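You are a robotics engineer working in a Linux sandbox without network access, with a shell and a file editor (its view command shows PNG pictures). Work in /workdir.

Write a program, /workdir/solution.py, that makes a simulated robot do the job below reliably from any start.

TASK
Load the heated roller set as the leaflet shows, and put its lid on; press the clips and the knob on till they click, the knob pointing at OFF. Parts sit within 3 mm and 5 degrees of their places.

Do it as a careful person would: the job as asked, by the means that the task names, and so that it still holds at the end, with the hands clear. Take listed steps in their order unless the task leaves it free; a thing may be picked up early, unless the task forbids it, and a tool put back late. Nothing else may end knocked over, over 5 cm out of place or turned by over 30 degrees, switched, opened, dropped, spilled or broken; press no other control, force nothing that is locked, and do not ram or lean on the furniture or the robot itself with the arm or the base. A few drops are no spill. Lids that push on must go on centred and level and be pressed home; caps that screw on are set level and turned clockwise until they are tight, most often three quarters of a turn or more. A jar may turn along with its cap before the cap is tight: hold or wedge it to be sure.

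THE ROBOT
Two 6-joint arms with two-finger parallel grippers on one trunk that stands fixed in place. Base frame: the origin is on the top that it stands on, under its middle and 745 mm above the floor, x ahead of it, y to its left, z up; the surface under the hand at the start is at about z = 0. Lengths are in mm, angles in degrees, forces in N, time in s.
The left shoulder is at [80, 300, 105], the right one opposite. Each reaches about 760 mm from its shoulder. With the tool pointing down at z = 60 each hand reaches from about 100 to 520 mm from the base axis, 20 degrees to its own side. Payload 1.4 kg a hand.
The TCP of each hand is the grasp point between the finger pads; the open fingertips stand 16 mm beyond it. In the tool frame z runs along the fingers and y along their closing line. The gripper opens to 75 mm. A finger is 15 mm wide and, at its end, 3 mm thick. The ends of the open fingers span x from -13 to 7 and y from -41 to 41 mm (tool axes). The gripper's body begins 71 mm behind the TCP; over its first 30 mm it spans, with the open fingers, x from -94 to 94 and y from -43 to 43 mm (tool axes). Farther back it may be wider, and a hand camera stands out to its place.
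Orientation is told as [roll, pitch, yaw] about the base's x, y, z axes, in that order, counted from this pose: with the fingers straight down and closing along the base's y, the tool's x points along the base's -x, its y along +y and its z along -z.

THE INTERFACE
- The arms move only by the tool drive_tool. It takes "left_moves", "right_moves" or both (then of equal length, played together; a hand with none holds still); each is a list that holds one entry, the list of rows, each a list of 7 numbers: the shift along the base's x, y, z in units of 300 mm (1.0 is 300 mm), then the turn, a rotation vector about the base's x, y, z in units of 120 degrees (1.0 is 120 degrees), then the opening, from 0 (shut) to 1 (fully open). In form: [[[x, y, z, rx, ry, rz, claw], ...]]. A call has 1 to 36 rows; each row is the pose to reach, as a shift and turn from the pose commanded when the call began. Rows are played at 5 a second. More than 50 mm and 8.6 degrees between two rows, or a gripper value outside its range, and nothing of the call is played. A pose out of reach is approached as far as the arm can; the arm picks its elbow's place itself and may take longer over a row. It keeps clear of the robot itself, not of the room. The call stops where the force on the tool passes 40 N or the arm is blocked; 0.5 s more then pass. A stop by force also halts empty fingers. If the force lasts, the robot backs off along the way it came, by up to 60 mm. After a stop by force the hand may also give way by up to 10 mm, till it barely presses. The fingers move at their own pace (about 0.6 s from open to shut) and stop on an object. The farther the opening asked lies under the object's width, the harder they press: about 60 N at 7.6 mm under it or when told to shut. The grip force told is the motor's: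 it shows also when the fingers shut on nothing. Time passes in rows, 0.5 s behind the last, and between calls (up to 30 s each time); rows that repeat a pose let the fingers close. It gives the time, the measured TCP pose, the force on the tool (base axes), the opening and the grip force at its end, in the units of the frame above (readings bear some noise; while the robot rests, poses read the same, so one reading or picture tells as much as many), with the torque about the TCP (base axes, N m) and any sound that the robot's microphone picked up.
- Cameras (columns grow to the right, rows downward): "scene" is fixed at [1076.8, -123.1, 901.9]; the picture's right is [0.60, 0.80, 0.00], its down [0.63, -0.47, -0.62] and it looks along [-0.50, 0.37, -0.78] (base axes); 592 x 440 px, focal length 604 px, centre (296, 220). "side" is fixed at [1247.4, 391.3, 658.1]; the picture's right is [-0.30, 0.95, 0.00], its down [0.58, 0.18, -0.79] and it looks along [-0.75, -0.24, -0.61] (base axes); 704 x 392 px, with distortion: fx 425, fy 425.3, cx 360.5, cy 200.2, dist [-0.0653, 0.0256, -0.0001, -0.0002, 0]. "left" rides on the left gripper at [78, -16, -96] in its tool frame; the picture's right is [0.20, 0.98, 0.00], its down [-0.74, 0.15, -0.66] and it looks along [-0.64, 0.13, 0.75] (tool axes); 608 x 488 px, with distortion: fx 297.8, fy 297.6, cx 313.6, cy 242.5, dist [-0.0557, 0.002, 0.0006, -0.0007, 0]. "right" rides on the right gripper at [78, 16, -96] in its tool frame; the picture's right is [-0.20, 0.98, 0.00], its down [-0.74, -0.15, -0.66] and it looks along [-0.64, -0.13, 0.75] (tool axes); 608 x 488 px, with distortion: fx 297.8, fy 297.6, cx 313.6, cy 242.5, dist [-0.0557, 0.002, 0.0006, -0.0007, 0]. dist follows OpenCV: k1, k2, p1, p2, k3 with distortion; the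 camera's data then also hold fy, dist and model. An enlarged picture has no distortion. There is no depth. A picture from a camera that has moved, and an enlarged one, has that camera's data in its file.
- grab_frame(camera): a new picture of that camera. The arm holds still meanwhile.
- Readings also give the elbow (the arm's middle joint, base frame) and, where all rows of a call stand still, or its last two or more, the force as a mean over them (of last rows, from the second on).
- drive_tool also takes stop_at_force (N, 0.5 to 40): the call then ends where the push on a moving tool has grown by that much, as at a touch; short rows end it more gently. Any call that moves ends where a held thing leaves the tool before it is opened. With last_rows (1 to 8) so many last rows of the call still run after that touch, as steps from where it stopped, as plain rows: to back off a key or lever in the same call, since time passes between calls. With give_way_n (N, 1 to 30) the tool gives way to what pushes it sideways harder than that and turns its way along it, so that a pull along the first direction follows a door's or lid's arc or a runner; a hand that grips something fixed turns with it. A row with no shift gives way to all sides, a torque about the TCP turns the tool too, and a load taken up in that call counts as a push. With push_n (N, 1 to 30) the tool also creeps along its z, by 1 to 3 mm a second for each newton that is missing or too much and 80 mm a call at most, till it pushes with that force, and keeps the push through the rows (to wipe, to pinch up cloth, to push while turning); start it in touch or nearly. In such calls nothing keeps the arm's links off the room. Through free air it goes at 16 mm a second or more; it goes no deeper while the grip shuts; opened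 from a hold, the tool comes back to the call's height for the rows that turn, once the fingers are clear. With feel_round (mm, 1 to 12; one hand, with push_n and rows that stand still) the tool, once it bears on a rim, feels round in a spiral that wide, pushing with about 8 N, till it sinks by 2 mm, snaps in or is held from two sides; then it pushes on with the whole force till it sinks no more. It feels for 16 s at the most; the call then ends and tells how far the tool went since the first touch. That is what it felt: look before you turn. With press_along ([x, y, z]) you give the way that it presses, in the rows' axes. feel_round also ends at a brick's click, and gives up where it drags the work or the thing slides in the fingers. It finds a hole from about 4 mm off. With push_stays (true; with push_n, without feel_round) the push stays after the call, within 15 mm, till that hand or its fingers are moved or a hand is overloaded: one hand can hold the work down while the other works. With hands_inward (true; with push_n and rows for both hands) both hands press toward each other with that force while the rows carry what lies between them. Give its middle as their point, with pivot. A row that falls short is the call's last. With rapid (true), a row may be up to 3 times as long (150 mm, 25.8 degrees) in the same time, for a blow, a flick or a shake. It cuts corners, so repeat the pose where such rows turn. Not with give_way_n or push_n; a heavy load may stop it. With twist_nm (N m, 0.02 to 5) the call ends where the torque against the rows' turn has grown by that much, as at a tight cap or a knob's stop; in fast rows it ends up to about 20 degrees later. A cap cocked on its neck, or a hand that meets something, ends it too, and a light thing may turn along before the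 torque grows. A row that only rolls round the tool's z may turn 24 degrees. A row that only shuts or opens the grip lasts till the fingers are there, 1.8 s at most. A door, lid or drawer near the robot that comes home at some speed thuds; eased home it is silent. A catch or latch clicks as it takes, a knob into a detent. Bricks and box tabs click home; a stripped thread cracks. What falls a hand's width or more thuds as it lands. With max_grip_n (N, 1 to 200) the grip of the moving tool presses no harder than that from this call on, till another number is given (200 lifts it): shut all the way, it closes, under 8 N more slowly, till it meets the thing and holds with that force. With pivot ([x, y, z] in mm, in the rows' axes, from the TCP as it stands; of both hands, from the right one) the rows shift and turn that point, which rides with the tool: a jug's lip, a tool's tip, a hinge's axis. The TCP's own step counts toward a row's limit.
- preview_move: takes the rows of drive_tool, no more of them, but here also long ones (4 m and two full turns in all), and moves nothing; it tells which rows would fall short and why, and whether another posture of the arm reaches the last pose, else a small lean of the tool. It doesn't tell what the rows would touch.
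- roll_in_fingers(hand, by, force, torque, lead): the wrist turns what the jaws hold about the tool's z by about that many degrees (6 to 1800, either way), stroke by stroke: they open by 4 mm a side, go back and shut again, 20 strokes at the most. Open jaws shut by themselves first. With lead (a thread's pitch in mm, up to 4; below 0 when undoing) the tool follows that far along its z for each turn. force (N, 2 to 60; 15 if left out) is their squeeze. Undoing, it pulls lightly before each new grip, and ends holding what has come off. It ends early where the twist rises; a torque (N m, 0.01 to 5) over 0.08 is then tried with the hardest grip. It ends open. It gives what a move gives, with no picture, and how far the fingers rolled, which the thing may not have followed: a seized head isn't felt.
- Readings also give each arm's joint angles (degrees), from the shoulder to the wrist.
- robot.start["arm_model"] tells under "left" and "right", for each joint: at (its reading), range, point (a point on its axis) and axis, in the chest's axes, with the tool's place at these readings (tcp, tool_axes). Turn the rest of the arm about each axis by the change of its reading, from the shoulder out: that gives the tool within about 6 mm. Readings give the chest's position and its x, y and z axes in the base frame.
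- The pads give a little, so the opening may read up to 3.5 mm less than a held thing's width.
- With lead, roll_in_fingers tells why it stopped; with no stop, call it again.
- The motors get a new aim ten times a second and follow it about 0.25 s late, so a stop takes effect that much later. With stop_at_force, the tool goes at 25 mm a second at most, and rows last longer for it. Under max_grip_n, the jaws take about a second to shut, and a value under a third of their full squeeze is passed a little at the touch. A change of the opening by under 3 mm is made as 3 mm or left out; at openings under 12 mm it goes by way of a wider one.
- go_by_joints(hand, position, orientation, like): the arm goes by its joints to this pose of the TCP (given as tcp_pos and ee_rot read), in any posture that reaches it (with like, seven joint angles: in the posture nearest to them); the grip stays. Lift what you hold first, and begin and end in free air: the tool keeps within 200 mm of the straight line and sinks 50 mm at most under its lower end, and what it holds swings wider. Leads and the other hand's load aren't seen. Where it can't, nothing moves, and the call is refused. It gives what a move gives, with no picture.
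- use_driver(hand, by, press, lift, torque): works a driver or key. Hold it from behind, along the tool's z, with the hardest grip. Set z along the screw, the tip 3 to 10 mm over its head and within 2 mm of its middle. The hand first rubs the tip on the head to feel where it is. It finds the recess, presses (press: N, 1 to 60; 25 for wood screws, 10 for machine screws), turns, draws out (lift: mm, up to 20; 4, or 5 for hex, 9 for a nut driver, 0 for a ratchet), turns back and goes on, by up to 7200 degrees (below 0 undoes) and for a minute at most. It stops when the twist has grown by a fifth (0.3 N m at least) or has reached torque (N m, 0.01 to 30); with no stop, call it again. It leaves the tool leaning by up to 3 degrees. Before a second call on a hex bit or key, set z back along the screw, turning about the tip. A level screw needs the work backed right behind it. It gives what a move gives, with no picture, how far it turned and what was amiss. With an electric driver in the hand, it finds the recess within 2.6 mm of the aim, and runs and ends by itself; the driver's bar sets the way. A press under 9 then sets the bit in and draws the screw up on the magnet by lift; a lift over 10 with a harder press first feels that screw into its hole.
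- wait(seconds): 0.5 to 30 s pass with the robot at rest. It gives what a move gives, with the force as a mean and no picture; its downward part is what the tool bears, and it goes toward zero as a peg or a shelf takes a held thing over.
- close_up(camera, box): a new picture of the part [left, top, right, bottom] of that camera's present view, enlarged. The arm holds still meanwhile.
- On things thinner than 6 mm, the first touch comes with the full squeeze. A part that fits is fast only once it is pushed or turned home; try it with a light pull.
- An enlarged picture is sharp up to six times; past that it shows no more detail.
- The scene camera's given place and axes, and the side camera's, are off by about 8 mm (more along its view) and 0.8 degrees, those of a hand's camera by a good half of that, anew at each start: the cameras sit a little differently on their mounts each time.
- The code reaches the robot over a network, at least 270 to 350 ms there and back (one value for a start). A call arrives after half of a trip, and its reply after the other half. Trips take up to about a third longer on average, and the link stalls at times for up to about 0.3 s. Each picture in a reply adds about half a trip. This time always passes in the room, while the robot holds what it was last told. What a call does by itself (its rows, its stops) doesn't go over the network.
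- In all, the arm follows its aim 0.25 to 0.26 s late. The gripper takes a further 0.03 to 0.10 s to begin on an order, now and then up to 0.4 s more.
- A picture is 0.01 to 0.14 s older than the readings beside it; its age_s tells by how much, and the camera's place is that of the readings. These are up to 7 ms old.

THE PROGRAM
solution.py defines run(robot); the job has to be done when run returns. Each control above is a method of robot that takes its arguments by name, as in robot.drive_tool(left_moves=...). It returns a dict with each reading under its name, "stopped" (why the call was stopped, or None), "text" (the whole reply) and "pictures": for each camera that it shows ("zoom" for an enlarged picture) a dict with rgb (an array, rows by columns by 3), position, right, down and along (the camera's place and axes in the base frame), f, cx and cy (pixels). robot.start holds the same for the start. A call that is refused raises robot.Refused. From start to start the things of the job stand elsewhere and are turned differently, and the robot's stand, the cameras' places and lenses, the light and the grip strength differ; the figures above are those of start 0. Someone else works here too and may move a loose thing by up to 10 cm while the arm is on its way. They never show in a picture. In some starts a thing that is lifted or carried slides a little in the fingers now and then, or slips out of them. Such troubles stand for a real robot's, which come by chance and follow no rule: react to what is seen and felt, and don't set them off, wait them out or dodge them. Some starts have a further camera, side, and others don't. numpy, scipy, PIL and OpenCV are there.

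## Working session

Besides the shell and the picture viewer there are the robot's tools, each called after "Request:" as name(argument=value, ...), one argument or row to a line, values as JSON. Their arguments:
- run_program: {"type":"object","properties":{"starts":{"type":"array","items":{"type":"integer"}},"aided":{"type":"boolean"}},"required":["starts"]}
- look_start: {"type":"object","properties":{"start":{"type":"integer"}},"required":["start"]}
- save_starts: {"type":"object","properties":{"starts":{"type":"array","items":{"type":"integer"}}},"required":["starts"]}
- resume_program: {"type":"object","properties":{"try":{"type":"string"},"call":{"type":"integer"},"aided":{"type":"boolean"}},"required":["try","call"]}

Start 0 reads:
time: 0.0
left_tcp_pos: [399.7, 291.6, 115.7]
left_ee_rot: [-1.1, -0.3, 0.3]
left_contact_force: [0.1, 0.5, 0.0]
left_moment: [-0.01, 0.01, 0.03]
left_gripper_width: 75.0
left_finger_force: 0.1
left_joint angles: [0.7, 24.8, 0.0, 76.4, 78.5, 88.9, 1.0]
left_elbow: [190.9, 298.1, 345.2]
right_tcp_pos: [399.2, -292.9, 122.5]
right_ee_rot: [1.1, 0.5, -0.4]
right_contact_force: [0.3, 0.1, -0.2]
right_moment: [0.03, -0.07, -0.01]
right_gripper_width: 75.0
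right_finger_force: 0.0
right_joint angles: [0.6, 25.5, 0.0, 74.0, 81.0, 88.9, 0.9]
right_elbow: [193.9, -299.1, 343.0]
chest position: [0.0, 0.0, 105.1]
chest axes: [[1.0, 0.0, 0.0], [0.0, 1.0, 0.0], [0.0, 0.0, 1.0]]
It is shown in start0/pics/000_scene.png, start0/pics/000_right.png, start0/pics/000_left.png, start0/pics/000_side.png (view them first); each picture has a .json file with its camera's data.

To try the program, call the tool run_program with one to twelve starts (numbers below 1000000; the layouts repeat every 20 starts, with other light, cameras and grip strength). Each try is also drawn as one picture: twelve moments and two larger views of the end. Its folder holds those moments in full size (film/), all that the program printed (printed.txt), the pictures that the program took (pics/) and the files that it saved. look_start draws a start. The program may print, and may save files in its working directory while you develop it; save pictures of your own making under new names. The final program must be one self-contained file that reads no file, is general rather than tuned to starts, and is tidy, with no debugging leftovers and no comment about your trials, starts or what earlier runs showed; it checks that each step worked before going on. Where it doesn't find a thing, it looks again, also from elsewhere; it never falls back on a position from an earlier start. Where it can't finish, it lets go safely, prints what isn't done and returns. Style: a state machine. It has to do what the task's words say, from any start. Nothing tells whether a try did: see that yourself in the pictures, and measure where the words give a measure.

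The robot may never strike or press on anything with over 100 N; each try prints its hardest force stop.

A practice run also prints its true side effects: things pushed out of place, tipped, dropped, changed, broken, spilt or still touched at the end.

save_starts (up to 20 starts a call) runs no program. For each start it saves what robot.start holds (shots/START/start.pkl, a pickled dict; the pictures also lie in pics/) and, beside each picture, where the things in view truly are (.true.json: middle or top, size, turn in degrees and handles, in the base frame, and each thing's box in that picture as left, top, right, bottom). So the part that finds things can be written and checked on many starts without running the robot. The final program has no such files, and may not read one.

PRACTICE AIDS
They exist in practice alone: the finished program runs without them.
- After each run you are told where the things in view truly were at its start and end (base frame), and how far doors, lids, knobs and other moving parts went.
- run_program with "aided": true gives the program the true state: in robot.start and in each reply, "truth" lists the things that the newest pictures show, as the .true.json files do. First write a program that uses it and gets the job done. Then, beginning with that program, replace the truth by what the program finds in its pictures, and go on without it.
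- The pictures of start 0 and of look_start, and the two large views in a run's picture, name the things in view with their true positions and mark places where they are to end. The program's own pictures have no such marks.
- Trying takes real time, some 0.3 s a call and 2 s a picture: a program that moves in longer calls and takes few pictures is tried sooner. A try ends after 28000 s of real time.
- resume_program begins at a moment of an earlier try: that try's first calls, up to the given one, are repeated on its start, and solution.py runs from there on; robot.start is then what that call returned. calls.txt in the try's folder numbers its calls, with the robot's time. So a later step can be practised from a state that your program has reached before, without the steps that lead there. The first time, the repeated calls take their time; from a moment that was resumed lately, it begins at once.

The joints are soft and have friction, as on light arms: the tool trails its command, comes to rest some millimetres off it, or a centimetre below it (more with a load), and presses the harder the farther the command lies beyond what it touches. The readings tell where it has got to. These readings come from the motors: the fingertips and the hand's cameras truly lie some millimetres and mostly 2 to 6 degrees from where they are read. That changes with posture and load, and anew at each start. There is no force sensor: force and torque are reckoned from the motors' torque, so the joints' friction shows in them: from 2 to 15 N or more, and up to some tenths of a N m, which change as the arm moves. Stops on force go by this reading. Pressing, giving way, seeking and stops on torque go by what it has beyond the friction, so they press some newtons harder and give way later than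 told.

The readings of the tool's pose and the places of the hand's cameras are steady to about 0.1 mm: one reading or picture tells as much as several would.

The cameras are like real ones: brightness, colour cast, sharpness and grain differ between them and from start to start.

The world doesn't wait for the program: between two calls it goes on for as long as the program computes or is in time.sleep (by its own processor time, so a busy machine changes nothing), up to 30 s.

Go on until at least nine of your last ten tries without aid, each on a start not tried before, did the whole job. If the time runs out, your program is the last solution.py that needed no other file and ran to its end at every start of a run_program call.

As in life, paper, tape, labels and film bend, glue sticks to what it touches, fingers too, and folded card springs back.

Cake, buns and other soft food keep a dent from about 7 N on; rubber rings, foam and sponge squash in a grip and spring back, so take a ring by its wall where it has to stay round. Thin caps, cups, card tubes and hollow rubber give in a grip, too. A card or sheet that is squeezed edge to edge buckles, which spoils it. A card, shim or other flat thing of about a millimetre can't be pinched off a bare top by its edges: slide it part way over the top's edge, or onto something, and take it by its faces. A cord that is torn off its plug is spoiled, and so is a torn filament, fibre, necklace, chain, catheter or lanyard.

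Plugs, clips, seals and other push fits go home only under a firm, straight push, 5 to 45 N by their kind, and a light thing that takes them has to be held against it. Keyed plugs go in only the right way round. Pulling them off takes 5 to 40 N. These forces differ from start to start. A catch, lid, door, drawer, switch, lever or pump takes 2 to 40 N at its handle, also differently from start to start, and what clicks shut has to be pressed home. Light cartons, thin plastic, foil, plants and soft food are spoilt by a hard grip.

```bash
cd /workdir; ls -laR . | head -50; cat start0/pics/*.json; nproc; free -g; python3 -c "import cv2, numpy, scipy, sys; print(cv2.__version__, numpy.__version__, scipy.__version__, sys.version)"
```

```text
.:
total 16
drwxr-xr-x  4 agent agent 4096 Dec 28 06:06 .
drwxr-xr-x 22 root  root  4096 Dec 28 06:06 ..
drwxr-xr-x  2 agent agent 4096 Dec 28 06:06 pics
drwxr-xr-x  3 agent agent 4096 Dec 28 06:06 start0

./pics:
total 8
drwxr-xr-x 2 agent agent 4096 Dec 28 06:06 .
drwxr-xr-x 4 agent agent 4096 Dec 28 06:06 ..

./start0:
total 12
drwxr-xr-x 3 agent agent 4096 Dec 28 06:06 .
drwxr-xr-x 4 agent agent 4096 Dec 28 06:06 ..
drwxr-xr-x 2 agent agent 4096 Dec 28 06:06 pics

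./start0/pics:
total 1568
drwxr-xr-x 2 agent agent   4096 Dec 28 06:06 .
drwxr-xr-x 3 agent agent   4096 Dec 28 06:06 ..
-rw-r--r-- 1 agent agent    273 Jan  1  1970 000_left.json
-rw-r--r-- 1 agent agent 380490 Jan  1  1970 000_left.png
-rw-r--r-- 1 agent agent    275 Jan  1  1970 000_right.json
-rw-r--r-- 1 agent agent 312791 Jan  1  1970 000_right.png
-rw-r--r-- 1 agent agent    195 Jan  1  1970 000_scene.json
-rw-r--r-- 1 agent agent 476997 Jan  1  1970 000_scene.png
-rw-r--r-- 1 agent agent    275 Jan  1  1970 000_side.json
-rw-r--r-- 1 agent agent 403209 Jan  1  1970 000_side.png
{"position": [321.6, 277.9, 212.2], "right": [-0.208, 0.9779, -0.0204], "down": [0.7352, 0.1701, 0.6562], "along": [0.6452, 0.1215, -0.7544], "f": 297.8, "cx": 313.6, "cy": 242.5, "fy": 297.6, "dist": [-0.0557, 0.002, 0.0006, -0.0007, 0], "model": "radial", "age_s": 0.054}{"position": [320.7, -278.9, 220.4], "right": [0.2101, 0.9776, 0.0161], "down": [0.7438, -0.1705, 0.6463], "along": [0.6345, -0.1239, -0.7629], "f": 297.8, "cx": 313.6, "cy": 242.5, "fy": 297.6, "dist": [-0.0557, 0.002, 0.0006, -0.0007, 0], "model": "radial", "age_s": 0.026}{"position": [1076.8, -123.1, 901.9], "right": [0.5984, 0.8012, 0.0], "down": [0.6258, -0.4674, -0.6244], "along": [-0.5002, 0.3736, -0.7811], "f": 604.4, "cx": 296.0, "cy": 220.0, "age_s": 0.04}{"position": [1247.4, 391.3, 658.1], "right": [-0.2997, 0.954, 0.0], "down": [0.5842, 0.1835, -0.7906], "along": [-0.7542, -0.2369, -0.6124], "f": 425.0, "cx": 360.5, "cy": 200.2, "fy": 425.3, "dist": [-0.0653, 0.0256, -0.0001, -0.0002, 0], "model": "radial", "age_s": 0.037}2
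               total        used        free      shared  buff/cache   available
Mem:               3           0           3           0           0           3
Swap:              0           0           0
4.12.0 2.3.5 1.16.1 3.13.15 (main, Aug  5 2026, 12:25:43) [GCC 15.3.0]
```

View /workdir/start0/pics/000_scene.png

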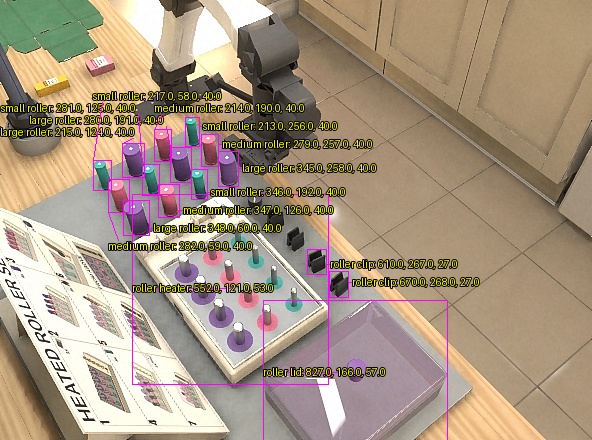

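View /workdir/start0/pics/000_right.png

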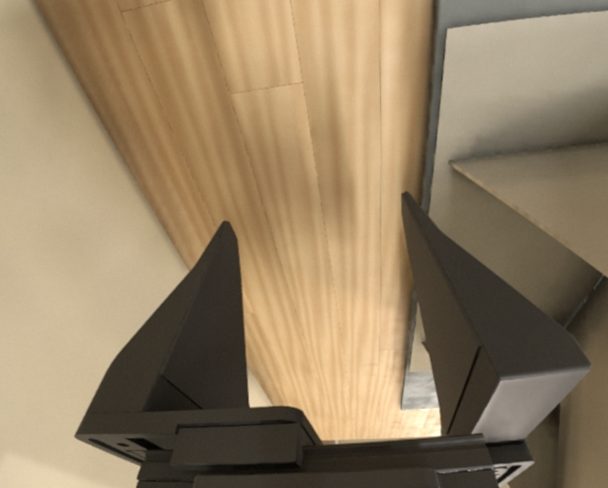

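View /workdir/start0/pics/000_left.png

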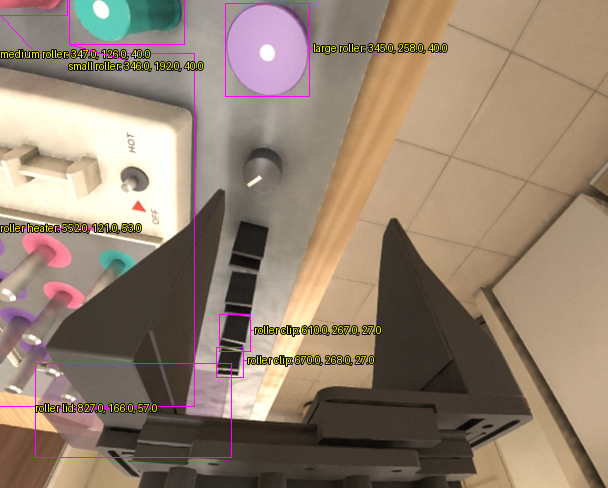

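View /workdir/start0/pics/000_side.png

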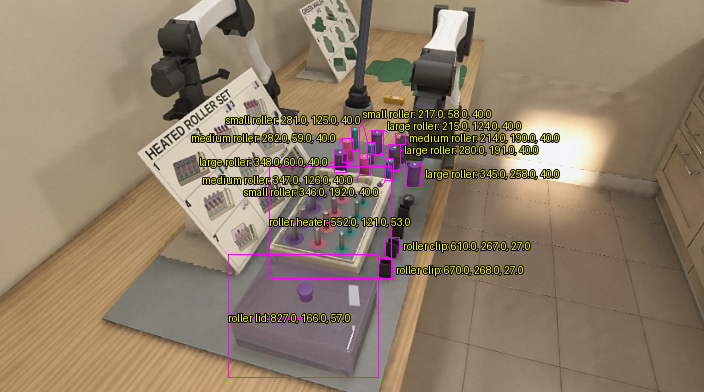

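Request:
save_starts(
  starts=[0,1,2,3,4,5,6,7,8,9,10,11,12,13,14,15,16,17,18,19],
)

```text
shots/0: start.pkl, pics/000_scene.true.json, pics/000_right.true.json, pics/000_left.true.json, pics/000_side.true.json
shots/1: start.pkl, pics/000_scene.true.json, pics/000_right.true.json, pics/000_left.true.json, pics/000_side.true.json
shots/2: start.pkl, pics/000_scene.true.json, pics/000_right.true.json, pics/000_left.true.json, pics/000_side.true.json
shots/3: start.pkl, pics/000_scene.true.json, pics/000_right.true.json, pics/000_left.true.json, pics/000_side.true.json
shots/4: start.pkl, pics/000_scene.true.json, pics/000_right.true.json, pics/000_left.true.json, pics/000_side.true.json
shots/5: start.pkl, pics/000_scene.true.json, pics/000_right.true.json, pics/000_left.true.json, pics/000_side.true.json
shots/6: start.pkl, pics/000_scene.true.json, pics/000_right.true.json, pics/000_left.true.json, pics/000_side.true.json
shots/7: start.pkl, pics/000_scene.true.json, pics/000_right.true.json, pics/000_left.true.json, pics/000_side.true.json
shots/8: start.pkl, pics/000_scene.true.json, pics/000_right.true.json, pics/000_left.true.json, pics/000_side.true.json
shots/9: start.pkl, pics/000_scene.true.json, pics/000_right.true.json, pics/000_left.true.json, pics/000_side.true.json
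shots/10: start.pkl, pics/000_scene.true.json, pics/000_right.true.json, pics/000_left.true.json, pics/000_side.true.json
shots/11: start.pkl, pics/000_scene.true.json, pics/000_right.true.json, pics/000_left.true.json, pics/000_side.true.json
shots/12: start.pkl, pics/000_scene.true.json, pics/000_right.true.json, pics/000_left.true.json, pics/000_side.true.json
shots/13: start.pkl, pics/000_scene.true.json, pics/000_right.true.json, pics/000_left.true.json, pics/000_side.true.json
shots/14: start.pkl, pics/000_scene.true.json, pics/000_right.true.json, pics/000_left.true.json, pics/000_side.true.json
shots/15: start.pkl, pics/000_scene.true.json, pics/000_right.true.json, pics/000_left.true.json, pics/000_side.true.json
shots/16: start.pkl, pics/000_scene.true.json, pics/000_right.true.json, pics/000_left.true.json, pics/000_side.true.json
shots/17: start.pkl, pics/000_scene.true.json, pics/000_right.true.json, pics/000_left.true.json, pics/000_side.true.json
shots/18: start.pkl, pics/000_scene.true.json, pics/000_right.true.json, pics/000_left.true.json, pics/000_side.true.json
shots/19: start.pkl, pics/000_scene.true.json, pics/000_right.true.json, pics/000_left.true.json, pics/000_side.true.json
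```

Request:
look_start(
  start=1,
)

```text
time: 0.0
left_tcp_pos: [400.1, 292.1, 114.2]
left_ee_rot: [-1.2, -0.2, 0.5]
left_contact_force: [0.5, 0.3, -0.4]
left_moment: [-0.05, -0.03, 0.05]
left_gripper_width: 74.9
left_finger_force: 0.0
left_joint angles: [0.6, 24.8, 0.0, 76.7, 78.2, 88.8, 1.1]
left_elbow: [190.9, 299.1, 345.2]
right_tcp_pos: [399.1, -293.3, 122.9]
right_ee_rot: [1.0, 0.5, -0.6]
right_contact_force: [-0.3, 0.5, -0.2]
right_moment: [0.03, -0.03, -0.01]
right_gripper_width: 74.9
right_finger_force: 0.1
right_joint angles: [0.5, 25.5, 0.0, 73.8, 81.2, 88.9, 1.1]
right_elbow: [194.1, -298.8, 343.0]
chest position: [-0.1, 0.1, 104.9]
chest axes: [[1.0, 0.0, 0.0], [0.0, 1.0, 0.0], [0.0, 0.0, 1.0]]
pictures: runs/002_start1/pics/000_scene.png, runs/002_start1/pics/000_right.png, runs/002_start1/pics/000_left.png, runs/002_start1/pics/000_side.png
```

```bash
cd /workdir; ls shots/0 shots/0/pics; cat shots/0/pics/000_scene.true.json; echo; cat shots/0/pics/000_left.true.json; echo; python3 -c "
import pickle
d=pickle.load(open('shots/0/start.pkl','rb'))
for k,v in d.items():
    if k!='pictures': print(k,':',v)
for k,v in d['pictures'].items(): print(k,{a:(b if a!='rgb' else b.shape) for a,b in v.items()})
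"
```

```text
shots/0:
pics
start.pkl

shots/0/pics:
000_left.json
000_left.png
000_left.true.json
000_right.json
000_right.png
000_right.true.json
000_scene.json
000_scene.png
000_scene.true.json
000_side.json
000_side.png
000_side.true.json
{"time_s": 0.0, "things": [{"name": "roller heater", "centre": [552.0, 121.0, 53.0], "size": [310.0, 190.0, 87.0], "yaw": -179.0, "tilt": 0, "foot_top_z": [9.0, 96.0], "box": [132, 194, 328, 384]}, {"name": "large roller", "centre": [345.0, 258.0, 40.0], "size": [33.0, 33.0, 62.0], "yaw": -179.0, "tilt": 0, "foot_top_z": [9.0, 71.0], "box": [218, 151, 238, 186]}, {"name": "large roller", "centre": [280.0, 191.0, 40.0], "size": [33.0, 33.0, 62.0], "yaw": -179.0, "tilt": 0, "foot_top_z": [9.0, 71.0], "box": [170, 147, 191, 182]}, {"name": "large roller", "centre": [215.0, 124.0, 40.0], "size": [33.0, 33.0, 62.0], "yaw": -179.0, "tilt": 0, "foot_top_z": [9.0, 71.0], "box": [122, 143, 144, 177]}, {"name": "roller lid", "centre": [827.0, 166.0, 57.0], "size": [214.0, 162.0, 96.0], "yaw": -89.0, "tilt": 0, "foot_top_z": [9.0, 105.0], "box": [263, 300, 447, 440]}, {"name": "large roller", "centre": [348.0, 60.0, 40.0], "size": [33.0, 33.0, 62.0], "yaw": -179.0, "tilt": 0, "foot_top_z": [9.0, 71.0], "box": [123, 200, 149, 235]}, {"name": "medium roller", "centre": [279.0, 257.0, 40.0], "size": [27.0, 27.0, 62.0], "yaw": -179.0, "tilt": 0, "foot_top_z": [9.0, 71.0], "box": [201, 134, 218, 166]}, {"name": "medium roller", "centre": [214.0, 190.0, 40.0], "size": [27.0, 27.0, 62.0], "yaw": -179.0, "tilt": 0, "foot_top_z": [9.0, 71.0], "box": [154, 129, 171, 161]}, {"name": "medium roller", "centre": [347.0, 126.0, 40.0], "size": [27.0, 27.0, 62.0], "yaw": -179.0, "tilt": 0, "foot_top_z": [9.0, 71.0], "box": [158, 184, 179, 217]}, {"name": "medium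 roller", "centre": [282.0, 59.0, 40.0], "size": [27.0, 27.0, 62.0], "yaw": -179.0, "tilt": 0, "foot_top_z": [9.0, 71.0], "box": [108, 179, 129, 212]}, {"name": "small roller", "centre": [213.0, 256.0, 40.0], "size": [21.0, 21.0, 62.0], "yaw": -179.0, "tilt": 0, "foot_top_z": [9.0, 71.0], "box": [185, 117, 199, 146]}, {"name": "small roller", "centre": [346.0, 192.0, 40.0], "size": [21.0, 21.0, 62.0], "yaw": -179.0, "tilt": 0, "foot_top_z": [9.0, 71.0], "box": [191, 169, 207, 199]}, {"name": "small roller", "centre": [281.0, 125.0, 40.0], "size": [21.0, 21.0, 62.0], "yaw": -179.0, "tilt": 0, "foot_top_z": [9.0, 71.0], "box": [142, 164, 159, 195]}, {"name": "small roller", "centre": [217.0, 58.0, 40.0], "size": [21.0, 21.0, 62.0], "yaw": -179.0, "tilt": 0, "foot_top_z": [9.0, 71.0], "box": [93, 160, 111, 190]}, {"name": "roller clip", "centre": [670.0, 268.0, 27.0], "size": [21.0, 24.0, 36.0], "yaw": -174.0, "tilt": 0, "foot_top_z": [9.0, 45.0], "box": [329, 271, 348, 297]}, {"name": "roller clip", "centre": [610.0, 267.0, 27.0], "size": [21.0, 24.0, 36.0], "yaw": 173.0, "tilt": 0, "foot_top_z": [9.0, 45.0], "box": [307, 249, 326, 274]}]}
{"time_s": 0.0, "things": [{"name": "roller heater", "centre": [552.0, 121.0, 53.0], "size": [310.0, 190.0, 87.0], "yaw": -179.0, "tilt": 0, "foot_top_z": [9.0, 96.0], "box": [-12, 53, 194, 406]}, {"name": "large roller", "centre": [345.0, 258.0, 40.0], "size": [33.0, 33.0, 62.0], "yaw": -179.0, "tilt": 0, "foot_top_z": [9.0, 71.0], "box": [225, 3, 309, 96]}, {"name": "large roller", "centre": [280.0, 191.0, 40.0], "size": [33.0, 33.0, 62.0], "yaw": -179.0, "tilt": 0, "foot_top_z": [9.0, 71.0]}, {"name": "large roller", "centre": [215.0, 124.0, 40.0], "size": [33.0, 33.0, 62.0], "yaw": -179.0, "tilt": 0, "foot_top_z": [9.0, 71.0]}, {"name":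 "roller lid", "centre": [827.0, 166.0, 57.0], "size": [214.0, 162.0, 96.0], "yaw": -89.0, "tilt": 0, "foot_top_z": [9.0, 105.0], "box": [35, 363, 231, 457]}, {"name": "large roller", "centre": [348.0, 60.0, 40.0], "size": [33.0, 33.0, 62.0], "yaw": -179.0, "tilt": 0, "foot_top_z": [9.0, 71.0]}, {"name": "medium roller", "centre": [279.0, 257.0, 40.0], "size": [27.0, 27.0, 62.0], "yaw": -179.0, "tilt": 0, "foot_top_z": [9.0, 71.0]}, {"name": "medium roller", "centre": [214.0, 190.0, 40.0], "size": [27.0, 27.0, 62.0], "yaw": -179.0, "tilt": 0, "foot_top_z": [9.0, 71.0]}, {"name": "medium roller", "centre": [347.0, 126.0, 40.0], "size": [27.0, 27.0, 62.0], "yaw": -179.0, "tilt": 0, "foot_top_z": [9.0, 71.0], "box": [-4, -17, 67, 15]}, {"name": "medium roller", "centre": [282.0, 59.0, 40.0], "size": [27.0, 27.0, 62.0], "yaw": -179.0, "tilt": 0, "foot_top_z": [9.0, 71.0]}, {"name": "small roller", "centre": [213.0, 256.0, 40.0], "size": [21.0, 21.0, 62.0], "yaw": -179.0, "tilt": 0, "foot_top_z": [9.0, 71.0]}, {"name": "small roller", "centre": [346.0, 192.0, 40.0], "size": [21.0, 21.0, 62.0], "yaw": -179.0, "tilt": 0, "foot_top_z": [9.0, 71.0], "box": [69, -25, 184, 44]}, {"name": "small roller", "centre": [281.0, 125.0, 40.0], "size": [21.0, 21.0, 62.0], "yaw": -179.0, "tilt": 0, "foot_top_z": [9.0, 71.0]}, {"name": "small roller", "centre": [217.0, 58.0, 40.0], "size": [21.0, 21.0, 62.0], "yaw": -179.0, "tilt": 0, "foot_top_z": [9.0, 71.0]}, {"name": "roller clip", "centre": [670.0, 268.0, 27.0], "size": [21.0, 24.0, 36.0], "yaw": -174.0, "tilt": 0, "foot_top_z": [9.0, 45.0], "box": [216, 347, 243, 377]}, {"name": "roller clip", "centre": [610.0, 267.0, 27.0], "size": [21.0, 24.0, 36.0], "yaw": 173.0, "tilt": 0, "foot_top_z": [9.0, 45.0], "box": [219, 314, 250, 351]}]}
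stopped : None
text : time: 0.0
left_tcp_pos: [399.7, 291.6, 115.7]
left_ee_rot: [-1.1, -0.3, 0.3]
left_contact_force: [0.1, 0.5, 0.0]
left_moment: [-0.01, 0.01, 0.03]
left_gripper_width: 75.0
left_finger_force: 0.1
left_joint angles: [0.7, 24.8, 0.0, 76.4, 78.5, 88.9, 1.0]
left_elbow: [190.9, 298.1, 345.2]
right_tcp_pos: [399.2, -292.9, 122.5]
right_ee_rot: [1.1, 0.5, -0.4]
right_contact_force: [0.3, 0.1, -0.2]
right_moment: [0.03, -0.07, -0.01]
right_gripper_width: 75.0
right_finger_force: 0.0
right_joint angles: [0.6, 25.5, 0.0, 74.0, 81.0, 88.9, 0.9]
right_elbow: [193.9, -299.1, 343.0]
chest position: [0.0, 0.0, 105.1]
chest axes: [[1.0, 0.0, 0.0], [0.0, 1.0, 0.0], [0.0, 0.0, 1.0]]
time : 0.0
left_tcp_pos : [399.7, 291.6, 115.7]
left_ee_rot : [-1.1, -0.3, 0.3]
left_contact_force : [0.1, 0.5, 0.0]
left_moment : [-0.01, 0.01, 0.03]
left_gripper_width : 75.0
left_finger_force : 0.1
left_joint angles : [0.7, 24.8, 0.0, 76.4, 78.5, 88.9, 1.0]
left_elbow : [190.9, 298.1, 345.2]
right_tcp_pos : [399.2, -292.9, 122.5]
right_ee_rot : [1.1, 0.5, -0.4]
right_contact_force : [0.3, 0.1, -0.2]
right_moment : [0.03, -0.07, -0.01]
right_gripper_width : 75.0
right_finger_force : 0.0
right_joint angles : [0.6, 25.5, 0.0, 74.0, 81.0, 88.9, 0.9]
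right_elbow : [193.9, -299.1, 343.0]
chest position : [0.0, 0.0, 105.1]
chest axes : [[1.0, 0.0, 0.0], [0.0, 1.0, 0.0], [0.0, 0.0, 1.0]]
arm_model : {'left': {'at': [0.69, 24.77, 0.0, 76.39, 78.53, 88.9, 1.0], 'range': [[-148.0, 173.0], [-88.0, 118.0], [0.0, 0.0], [2.0, 175.0], [-88.0, 88.0], [2.0, 178.0], [-118.0, 118.0]], 'point': [[60.0, 300.0, -40.9], [80.0, 299.7, 0.0], [80.0, 299.7, 0.0], [190.6, 298.4, 239.7], [442.6, 295.4, 251.2], [482.5, 294.9, 177.4], [443.2, 294.7, 141.9]], 'axis': [[0.0, 0.0, -1.0], [0.012, 0.9999, 0.0], [0.0, 0.0, 0.0], [0.012, 0.9999, 0.0], [0.012, 0.9999, 0.0], [0.9999, -0.012, 0.0054], [-0.0052, 0.0193, 0.9998]], 'slides': [False, False, False, False, False, False, False], 'tcp': [399.8, 291.9, 10.7], 'tool_axes': [[-1.0, -0.0054, -0.0051], [-0.0053, 0.9998, -0.0193], [0.0052, -0.0193, -0.9998]]}, 'right': {'at': [0.55, 25.47, 0.0, 73.99, 81.03, 88.89, 0.95], 'range': [[-148.0, 173.0], [-88.0, 118.0], [0.0, 0.0], [2.0, 175.0], [-88.0, 88.0], [2.0, 178.0], [-118.0, 118.0]], 'point': [[60.0, -300.0, -40.9], [80.0, -299.8, 0.0], [80.0, -299.8, 0.0], [193.5, -298.7, 238.4], [445.0, -296.3, 257.3], [483.9, -295.9, 183.0], [444.1, -295.6, 148.0]], 'axis': [[0.0, 0.0, 1.0], [-0.0096, 1.0, 0.0], [0.0, 0.0, 0.0], [-0.0096, 1.0, 0.0], [-0.0096, 1.0, 0.0], [-0.9999, -0.0096, 0.0085], [-0.0087, 0.0192, -0.9998]], 'slides': [False, False, False, False, False, False, False], 'tcp': [399.0, -292.8, 17.4], 'tool_axes': [[-0.9999, 0.0069, 0.0088], [0.0071, 0.9998, 0.0191], [-0.0087, 0.0192, -0.9998]]}}
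scene {'position': array([1076.8, -123.1,  901.9]), 'right': array([0.5984, 0.8012, 0.    ]), 'down': array([ 0.6258, -0.4674, -0.6244]), 'along': array([-0.5002,  0.3736, -0.7811]), 'f': 604.4, 'cx': 296.0, 'cy': 220.0, 'age_s': 0.04, 'rgb': (440, 592, 3)}
right {'position': array([ 320.7, -278.9,  220.4]), 'right': array([0.2101, 0.9776, 0.0161]), 'down': array([ 0.7438, -0.1705,  0.6463]), 'along': array([ 0.6345, -0.1239, -0.7629]), 'f': 297.8, 'cx': 313.6, 'cy': 242.5, 'fy': 297.6, 'dist': array([-0.0557,  0.002 ,  0.0006, -0.0007,  0.    ]), 'model': 'radial', 'age_s': 0.026, 'rgb': (488, 608, 3)}
left {'position': array([321.6, 277.9, 212.2]), 'right': array([-0.208 ,  0.9779, -0.0204]), 'down': array([0.7352, 0.1701, 0.6562]), 'along': array([ 0.6452,  0.1215, -0.7544]), 'f': 297.8, 'cx': 313.6, 'cy': 242.5, 'fy': 297.6, 'dist': array([-0.0557,  0.002 ,  0.0006, -0.0007,  0.    ]), 'model': 'radial', 'age_s': 0.054, 'rgb': (488, 608, 3)}
side {'position': array([1247.4,  391.3,  658.1]), 'right': array([-0.2997,  0.954 ,  0.    ]), 'down': array([ 0.5842,  0.1835, -0.7906]), 'along': array([-0.7542, -0.2369, -0.6124]), 'f': 425.0, 'cx': 360.5, 'cy': 200.2, 'fy': 425.3, 'dist': array([-0.0653,  0.0256, -0.0001, -0.0002,  0.    ]), 'model': 'radial', 'age_s': 0.037, 'rgb': (392, 704, 3)}
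```

```bash
cd /workdir; mkdir -p v; python3 -c "
import pickle,numpy as np,cv2
for g in range(5):
    ims=[]
    for s in range(4*g,4*g+4):
        d=pickle.load(open(f'shots/{s}/start.pkl','rb'))
        im=d['pictures']['scene']['rgb']
        print(s,{k:(v['rgb'].shape,np.round(v['position']).tolist(),v['f']) for k,v in d['pictures'].items()})
        c=np.zeros((520,720,3),np.uint8); c[:im.shape[0],:im.shape[1]]=im[:520,:720]
        cv2.putText(c,str(s),(10,30),0,1,(255,0,0),2)
        ims.append(c)
    cv2.imwrite(f'v/sc{g}.png',np.vstack([np.hstack(ims[:2]),np.hstack(ims[2:])])[:,:,::-1])
"
```

```text
0 {'scene': ((440, 592, 3), [1077.0, -123.0, 902.0], 604.4), 'right': ((488, 608, 3), [321.0, -279.0, 220.0], 297.8), 'left': ((488, 608, 3), [322.0, 278.0, 212.0], 297.8), 'side': ((392, 704, 3), [1247.0, 391.0, 658.0], 425.0)}
1 {'scene': ((440, 592, 3), [1284.0, -239.0, 633.0], 486.6), 'right': ((488, 608, 3), [322.0, -279.0, 221.0], 297.8), 'left': ((488, 608, 3), [321.0, 278.0, 211.0], 297.8), 'side': ((392, 704, 3), [1116.0, 624.0, 632.0], 439.7)}
2 {'scene': ((440, 592, 3), [-236.0, -198.0, 1129.0], 604.4), 'right': ((488, 608, 3), [322.0, -277.0, 220.0], 297.8), 'left': ((488, 608, 3), [321.0, 277.0, 212.0], 297.8), 'side': ((392, 704, 3), [1060.0, 499.0, 787.0], 390.9)}
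3 {'scene': ((440, 592, 3), [981.0, -270.0, 902.0], 604.4), 'right': ((488, 608, 3), [321.0, -279.0, 220.0], 297.8), 'left': ((488, 608, 3), [322.0, 278.0, 212.0], 297.8), 'side': ((392, 704, 3), [567.0, 544.0, 1348.0], 500.2)}
4 {'scene': ((440, 592, 3), [-118.0, -59.0, 768.0], 480.9), 'right': ((488, 608, 3), [320.0, -276.0, 220.0], 297.8), 'left': ((488, 608, 3), [322.0, 278.0, 212.0], 297.8), 'side': ((392, 704, 3), [1131.0, 434.0, 768.0], 386.4)}
5 {'scene': ((440, 592, 3), [1194.0, -316.0, 694.0], 494.4), 'right': ((488, 608, 3), [323.0, -277.0, 220.0], 297.8), 'left': ((488, 608, 3), [322.0, 277.0, 211.0], 297.8), 'side': ((392, 704, 3), [1142.0, 515.0, 693.0], 412.8)}
6 {'scene': ((440, 592, 3), [1278.0, -216.0, 1174.0], 604.4), 'right': ((488, 608, 3), [322.0, -278.0, 220.0], 297.8), 'left': ((488, 608, 3), [321.0, 278.0, 212.0], 297.8), 'side': ((392, 704, 3), [1353.0, 366.0, 447.0], 500.2)}
7 {'scene': ((440, 592, 3), [-17.0, -49.0, 878.0], 462.5), 'right': ((488, 608, 3), [323.0, -279.0, 220.0], 297.8), 'left': ((488, 608, 3), [320.0, 278.0, 208.0], 297.8), 'side': ((392, 704, 3), [1107.0, 413.0, 800.0], 386.0)}
8 {'scene': ((440, 592, 3), [1408.0, -222.0, 1062.0], 604.4), 'right': ((488, 608, 3), [322.0, -278.0, 220.0], 297.8), 'left': ((488, 608, 3), [322.0, 277.0, 212.0], 297.8), 'side': ((392, 704, 3), [1764.0, 672.0, 1134.0], 500.2)}
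9 {'scene': ((440, 592, 3), [1460.0, -166.0, 1021.0], 604.4), 'right': ((488, 608, 3), [322.0, -277.0, 220.0], 297.8), 'left': ((488, 608, 3), [322.0, 277.0, 212.0], 297.8), 'side': ((392, 704, 3), [560.0, 552.0, 1348.0], 500.2)}
10 {'scene': ((440, 592, 3), [970.0, -257.0, 927.0], 604.4), 'right': ((488, 608, 3), [321.0, -278.0, 220.0], 297.8), 'left': ((488, 608, 3), [322.0, 278.0, 212.0], 297.8), 'side': ((392, 704, 3), [1496.0, 600.0, 815.0], 500.2)}
11 {'scene': ((440, 592, 3), [1087.0, -5.0, 923.0], 591.8), 'right': ((488, 608, 3), [321.0, -282.0, 221.0], 297.8), 'left': ((488, 608, 3), [320.0, 278.0, 213.0], 297.8), 'side': ((392, 704, 3), [1292.0, 634.0, 1031.0], 500.2)}
12 {'scene': ((440, 592, 3), [1099.0, -238.0, 837.0], 604.4), 'right': ((488, 608, 3), [322.0, -279.0, 220.0], 297.8), 'left': ((488, 608, 3), [320.0, 278.0, 213.0], 297.8), 'side': ((392, 704, 3), [1037.0, 454.0, 836.0], 378.9)}
13 {'scene': ((440, 592, 3), [1096.0, -272.0, 834.0], 604.4), 'right': ((488, 608, 3), [320.0, -278.0, 223.0], 297.8), 'left': ((488, 608, 3), [321.0, 278.0, 221.0], 297.8), 'side': ((392, 704, 3), [1191.0, 524.0, 648.0], 429.2)}
14 {'scene': ((440, 592, 3), [1252.0, -182.0, 711.0], 487.1), 'right': ((488, 608, 3), [322.0, -277.0, 220.0], 297.8), 'left': ((488, 608, 3), [321.0, 277.0, 213.0], 297.8), 'side': ((392, 704, 3), [1642.0, 530.0, 610.0], 500.2)}
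15 {'scene': ((440, 592, 3), [-244.0, -326.0, 1084.0], 604.4), 'right': ((488, 608, 3), [323.0, -278.0, 220.0], 297.8), 'left': ((488, 608, 3), [320.0, 277.0, 213.0], 297.8), 'side': ((392, 704, 3), [1262.0, 595.0, 384.0], 500.2)}
16 {'scene': ((440, 592, 3), [-77.0, -276.0, 749.0], 556.2), 'right': ((488, 608, 3), [324.0, -278.0, 221.0], 297.8), 'left': ((488, 608, 3), [321.0, 276.0, 213.0], 297.8), 'side': ((392, 704, 3), [1422.0, 553.0, 961.0], 500.2)}
17 {'scene': ((440, 592, 3), [1186.0, -320.0, 710.0], 604.4), 'right': ((488, 608, 3), [322.0, -277.0, 220.0], 297.8), 'left': ((488, 608, 3), [321.0, 278.0, 211.0], 297.8), 'side': ((392, 704, 3), [645.0, 545.0, 1356.0], 500.2)}
18 {'scene': ((440, 592, 3), [955.0, -263.0, 935.0], 604.4), 'right': ((488, 608, 3), [321.0, -279.0, 225.0], 297.8), 'left': ((488, 608, 3), [321.0, 278.0, 222.0], 297.8), 'side': ((392, 704, 3), [1181.0, 404.0, 756.0], 401.7)}
19 {'scene': ((440, 592, 3), [1200.0, -222.0, 756.0], 604.4), 'right': ((488, 608, 3), [321.0, -276.0, 220.0], 297.8), 'left': ((488, 608, 3), [322.0, 278.0, 212.0], 297.8), 'side': ((392, 704, 3), [1272.0, 746.0, 971.0], 500.2)}
```

View /workdir/v/sc0.png

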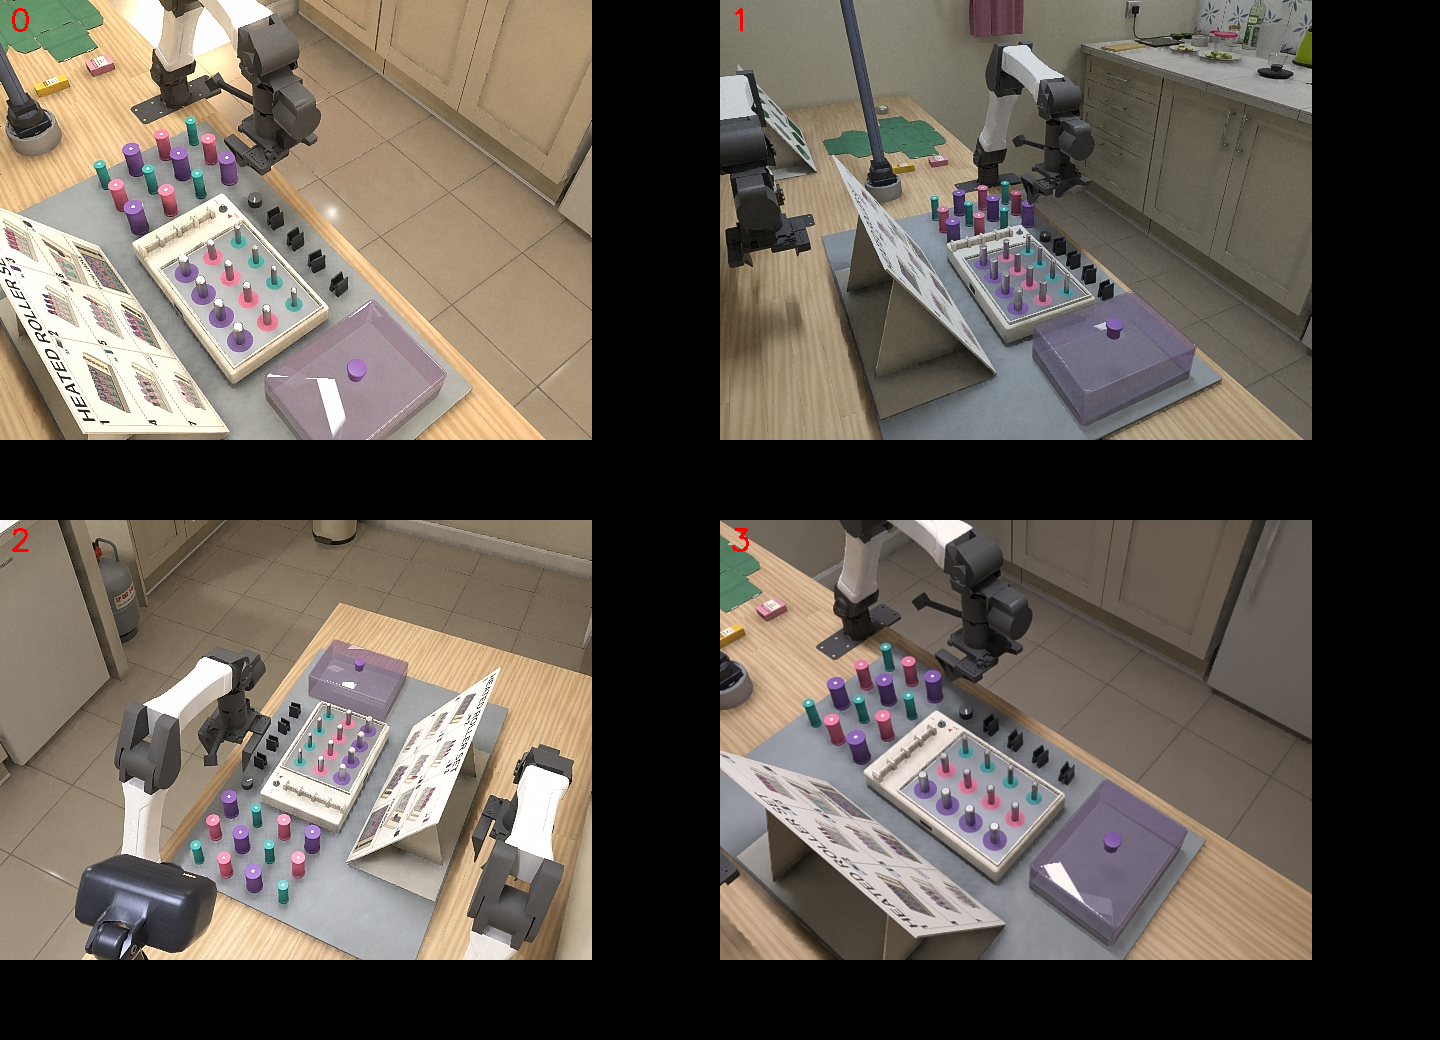

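View /workdir/v/sc1.png

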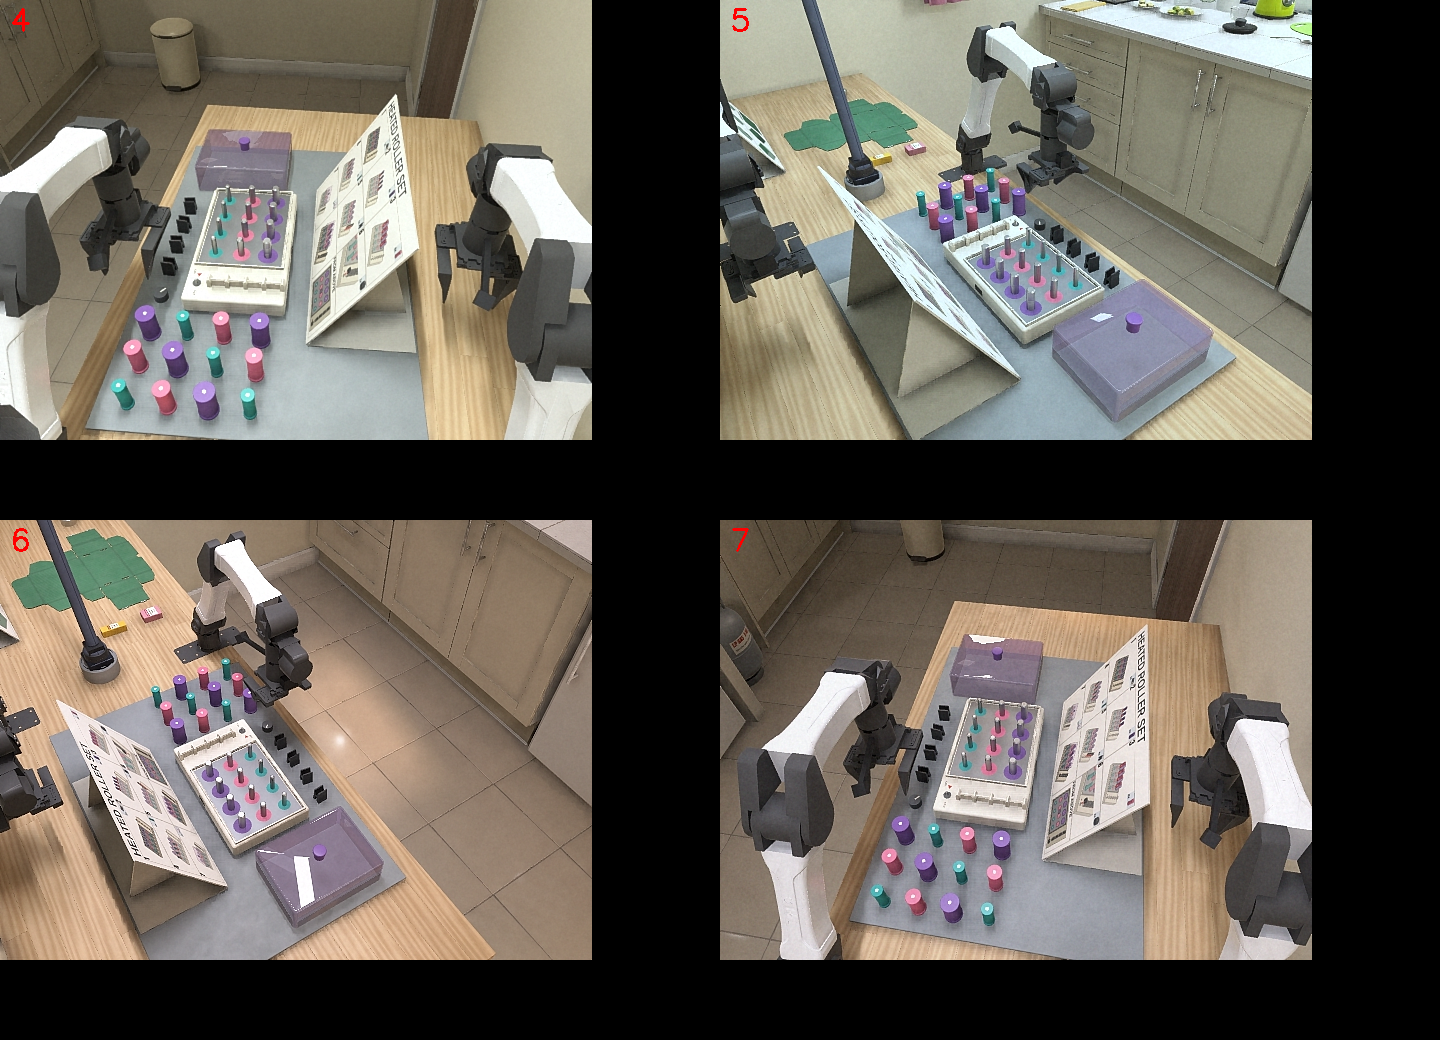

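```bash
cd /workdir; python3 -c "
import json,glob
for s in range(20):
    T={}
    for f in glob.glob(f'shots/{s}/pics/*.true.json'):
        for t in json.load(open(f))['things']:
            T[(t['name'],tuple(t['centre']))]=t
    print('--',s)
    by={}
    for (n,c),t in T.items(): by.setdefault(n,[]).append(t)
    for n,l in sorted(by.items()):
        if 'roller' in n and n.split()[0] in('large','medium','small'):
            print('  ',n[:3],l[0]['size'][0],[ (int(t['centre'][0]),int(t['centre'][1])) for t in l],end='')
            if n[0]=='s':print()
    for n,l in sorted(by.items()):
        if not('roller' in n and n.split()[0] in('large','medium','small')):
            print('  ',n,l[0]['size'],l[0]['foot_top_z'],[ (int(t['centre'][0]),int(t['centre'][1]),int(t['yaw'])) for t in l])
" | head -64
```

```text
-- 0
   lar 33.0 [(345, 258), (280, 191), (215, 124), (348, 60)]   med 27.0 [(279, 257), (214, 190), (347, 126), (282, 59)]   sma 21.0 [(213, 256), (346, 192), (281, 125), (217, 58)]
   roller clip [21.0, 24.0, 36.0] [9.0, 45.0] [(670, 268, -174), (610, 267, 173)]
   roller heater [310.0, 190.0, 87.0] [9.0, 96.0] [(552, 121, -179)]
   roller lid [214.0, 162.0, 96.0] [9.0, 105.0] [(827, 166, -89)]
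-- 1
   lar 33.0 [(349, 278), (283, 213), (216, 147), (348, 80)]   med 27.0 [(283, 279), (217, 213), (348, 146), (282, 81)]   sma 21.0 [(217, 279), (349, 212), (282, 147), (216, 81)]
   roller clip [21.0, 24.0, 36.0] [9.0, 45.0] [(674, 281, -175), (614, 281, 172)]
   roller heater [310.0, 190.0, 87.0] [9.0, 96.0] [(553, 137, 180)]
   roller lid [214.0, 162.0, 96.0] [9.0, 105.0] [(829, 175, -90)]
-- 2
   lar 33.0 [(343, 260), (277, 194), (211, 129), (343, 62)]   med 27.0 [(277, 260), (211, 195), (343, 128), (277, 62)]   sma 21.0 [(211, 261), (343, 194), (277, 128), (211, 63)]
   roller clip [21.0, 24.0, 36.0] [9.0, 45.0] [(668, 264, -175), (608, 264, 172)]
   roller heater [310.0, 190.0, 87.0] [9.0, 96.0] [(548, 119, 180)]
   roller lid [214.0, 162.0, 96.0] [9.0, 105.0] [(823, 159, -90)]
-- 3
   lar 33.0 [(342, 260), (277, 193), (212, 126), (345, 62)]   med 27.0 [(276, 259), (211, 192), (344, 128), (279, 61)]   sma 21.0 [(210, 258), (343, 194), (278, 127), (213, 60)]
   roller clip [21.0, 24.0, 36.0] [9.0, 45.0] [(666, 271, -174), (606, 270, 173)]
   roller heater [310.0, 190.0, 87.0] [9.0, 96.0] [(549, 124, -179)]
   roller lid [214.0, 162.0, 96.0] [9.0, 105.0] [(823, 168, -89)]
-- 4
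   lar 33.0 [(343, 249), (280, 180), (216, 112), (351, 51)]   med 27.0 [(277, 246), (214, 178), (348, 117), (285, 48)]   sma 21.0 [(211, 244), (346, 183), (282, 114), (219, 46)]
   roller clip [21.0, 24.0, 36.0] [9.0, 45.0] [(668, 266, -173), (608, 264, 174)]
   roller heater [310.0, 190.0, 87.0] [9.0, 96.0] [(553, 117, -178)]
   roller lid [214.0, 162.0, 96.0] [9.0, 105.0] [(827, 167, -88)]
-- 5
   lar 33.0 [(341, 268), (274, 203), (208, 138), (339, 70)]   med 27.0 [(275, 269), (208, 204), (339, 136), (273, 71)]   sma 21.0 [(209, 270), (340, 202), (274, 137), (207, 72)]
   roller clip [21.0, 24.0, 36.0] [9.0, 45.0] [(666, 269, -176), (606, 269, 171)]
   roller heater [310.0, 190.0, 87.0] [9.0, 96.0] [(544, 125, 179)]
   roller lid [214.0, 162.0, 96.0] [9.0, 105.0] [(820, 162, -91)]
-- 6
   lar 33.0 [(346, 269), (278, 206), (210, 142), (339, 72)]   med 27.0 [(280, 272), (212, 208), (341, 137), (273, 74)]   sma 21.0 [(214, 274), (344, 203), (276, 140), (207, 76)]
   roller clip [21.0, 24.0, 36.0] [9.0, 45.0] [(671, 264, -177), (611, 266, 170)]
   roller heater [310.0, 190.0, 87.0] [9.0, 96.0] [(546, 123, 178)]
   roller lid [214.0, 162.0, 96.0] [9.0, 105.0] [(822, 154, -92)]
-- 7
   lar 33.0 [(347, 253), (280, 187), (214, 121), (346, 55)]   med 27.0 [(281, 253), (214, 187), (346, 121), (280, 55)]   sma 21.0 [(215, 253), (346, 187), (280, 121), (214, 55)]
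   roller clip [21.0, 24.0, 36.0] [9.0, 45.0] [(672, 257, -175), (612, 257, 172)]
   roller heater [310.0, 190.0, 87.0] [9.0, 96.0] [(551, 112, 180)]
   roller lid [214.0, 162.0, 96.0] [9.0, 105.0] [(826, 151, -90)]
-- 8
   lar 33.0 [(344, 274), (277, 209), (210, 144), (341, 76)]   med 27.0 [(278, 275), (211, 210), (342, 142), (275, 77)]   sma 21.0 [(212, 276), (343, 208), (276, 143), (209, 78)]
   roller clip [21.0, 24.0, 36.0] [9.0, 45.0] [(669, 274, -176), (609, 275, 171)]
   roller heater [310.0, 190.0, 87.0] [9.0, 96.0] [(547, 131, 179)]
   roller lid [214.0, 162.0, 96.0] [9.0, 105.0] [(823, 166, -91)]
-- 9
   lar 33.0 [(341, 272), (274, 207), (207, 142), (337, 74)]   med 27.0 [(275, 273), (208, 208), (339, 140), (272, 75)]   sma 21.0 [(209, 274), (340, 206), (273, 141), (206, 76)]
   roller clip [21.0, 24.0, 36.0] [9.0, 45.0] [(666, 271, -176), (606, 272, 171)]
   roller heater [310.0, 190.0, 87.0] [9.0, 96.0] [(544, 128, 179)]
   roller lid [214.0, 162.0, 96.0] [9.0, 105.0] [(819, 163, -91)]
-- 10
   lar 33.0 [(347, 262), (282, 195), (216, 128), (349, 64)]   med 27.0 [(281, 261), (216, 194), (348, 130), (283, 63)]   sma 21.0 [(215, 260), (347, 196), (282, 129), (217, 62)]
   roller clip [21.0, 24.0, 36.0] [9.0, 45.0] [(671, 271, -174), (611, 271, 173)]
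   roller heater [310.0, 190.0, 87.0] [9.0, 96.0] [(554, 125, -179)]
   roller lid [214.0, 162.0, 96.0] [9.0, 105.0] [(828, 169, -89)]
-- 11
   lar 33.0 [(351, 277), (283, 213), (215, 149), (345, 79)]   med 27.0 [(285, 279), (217, 215), (347, 145), (279, 81)]   sma 21.0 [(219, 280), (349, 211), (281, 147), (213, 83)]
   roller clip [21.0, 24.0, 36.0] [9.0, 45.0] [(676, 273, -177), (616, 275, 170)]
   roller heater [310.0, 190.0, 87.0] [9.0, 96.0] [(552, 132, 178)]
   roller lid [214.0, 162.0, 96.0] [9.0, 105.0] [(828, 164, -92)]
-- 12
   lar 33.0 [(341, 256), (276, 190), (211, 123), (344, 58)]   med 27.0 [(275, 256), (210, 189), (343, 124), (278, 58)]   sma 21.0 [(209, 255), (342, 190), (277, 124), (212, 57)]
   roller clip [21.0, 24.0, 36.0] [9.0, 45.0] [(666, 265, -174), (606, 265, 173)]
   roller heater [310.0, 190.0, 87.0] [9.0, 96.0] [(548, 119, -179)]
```

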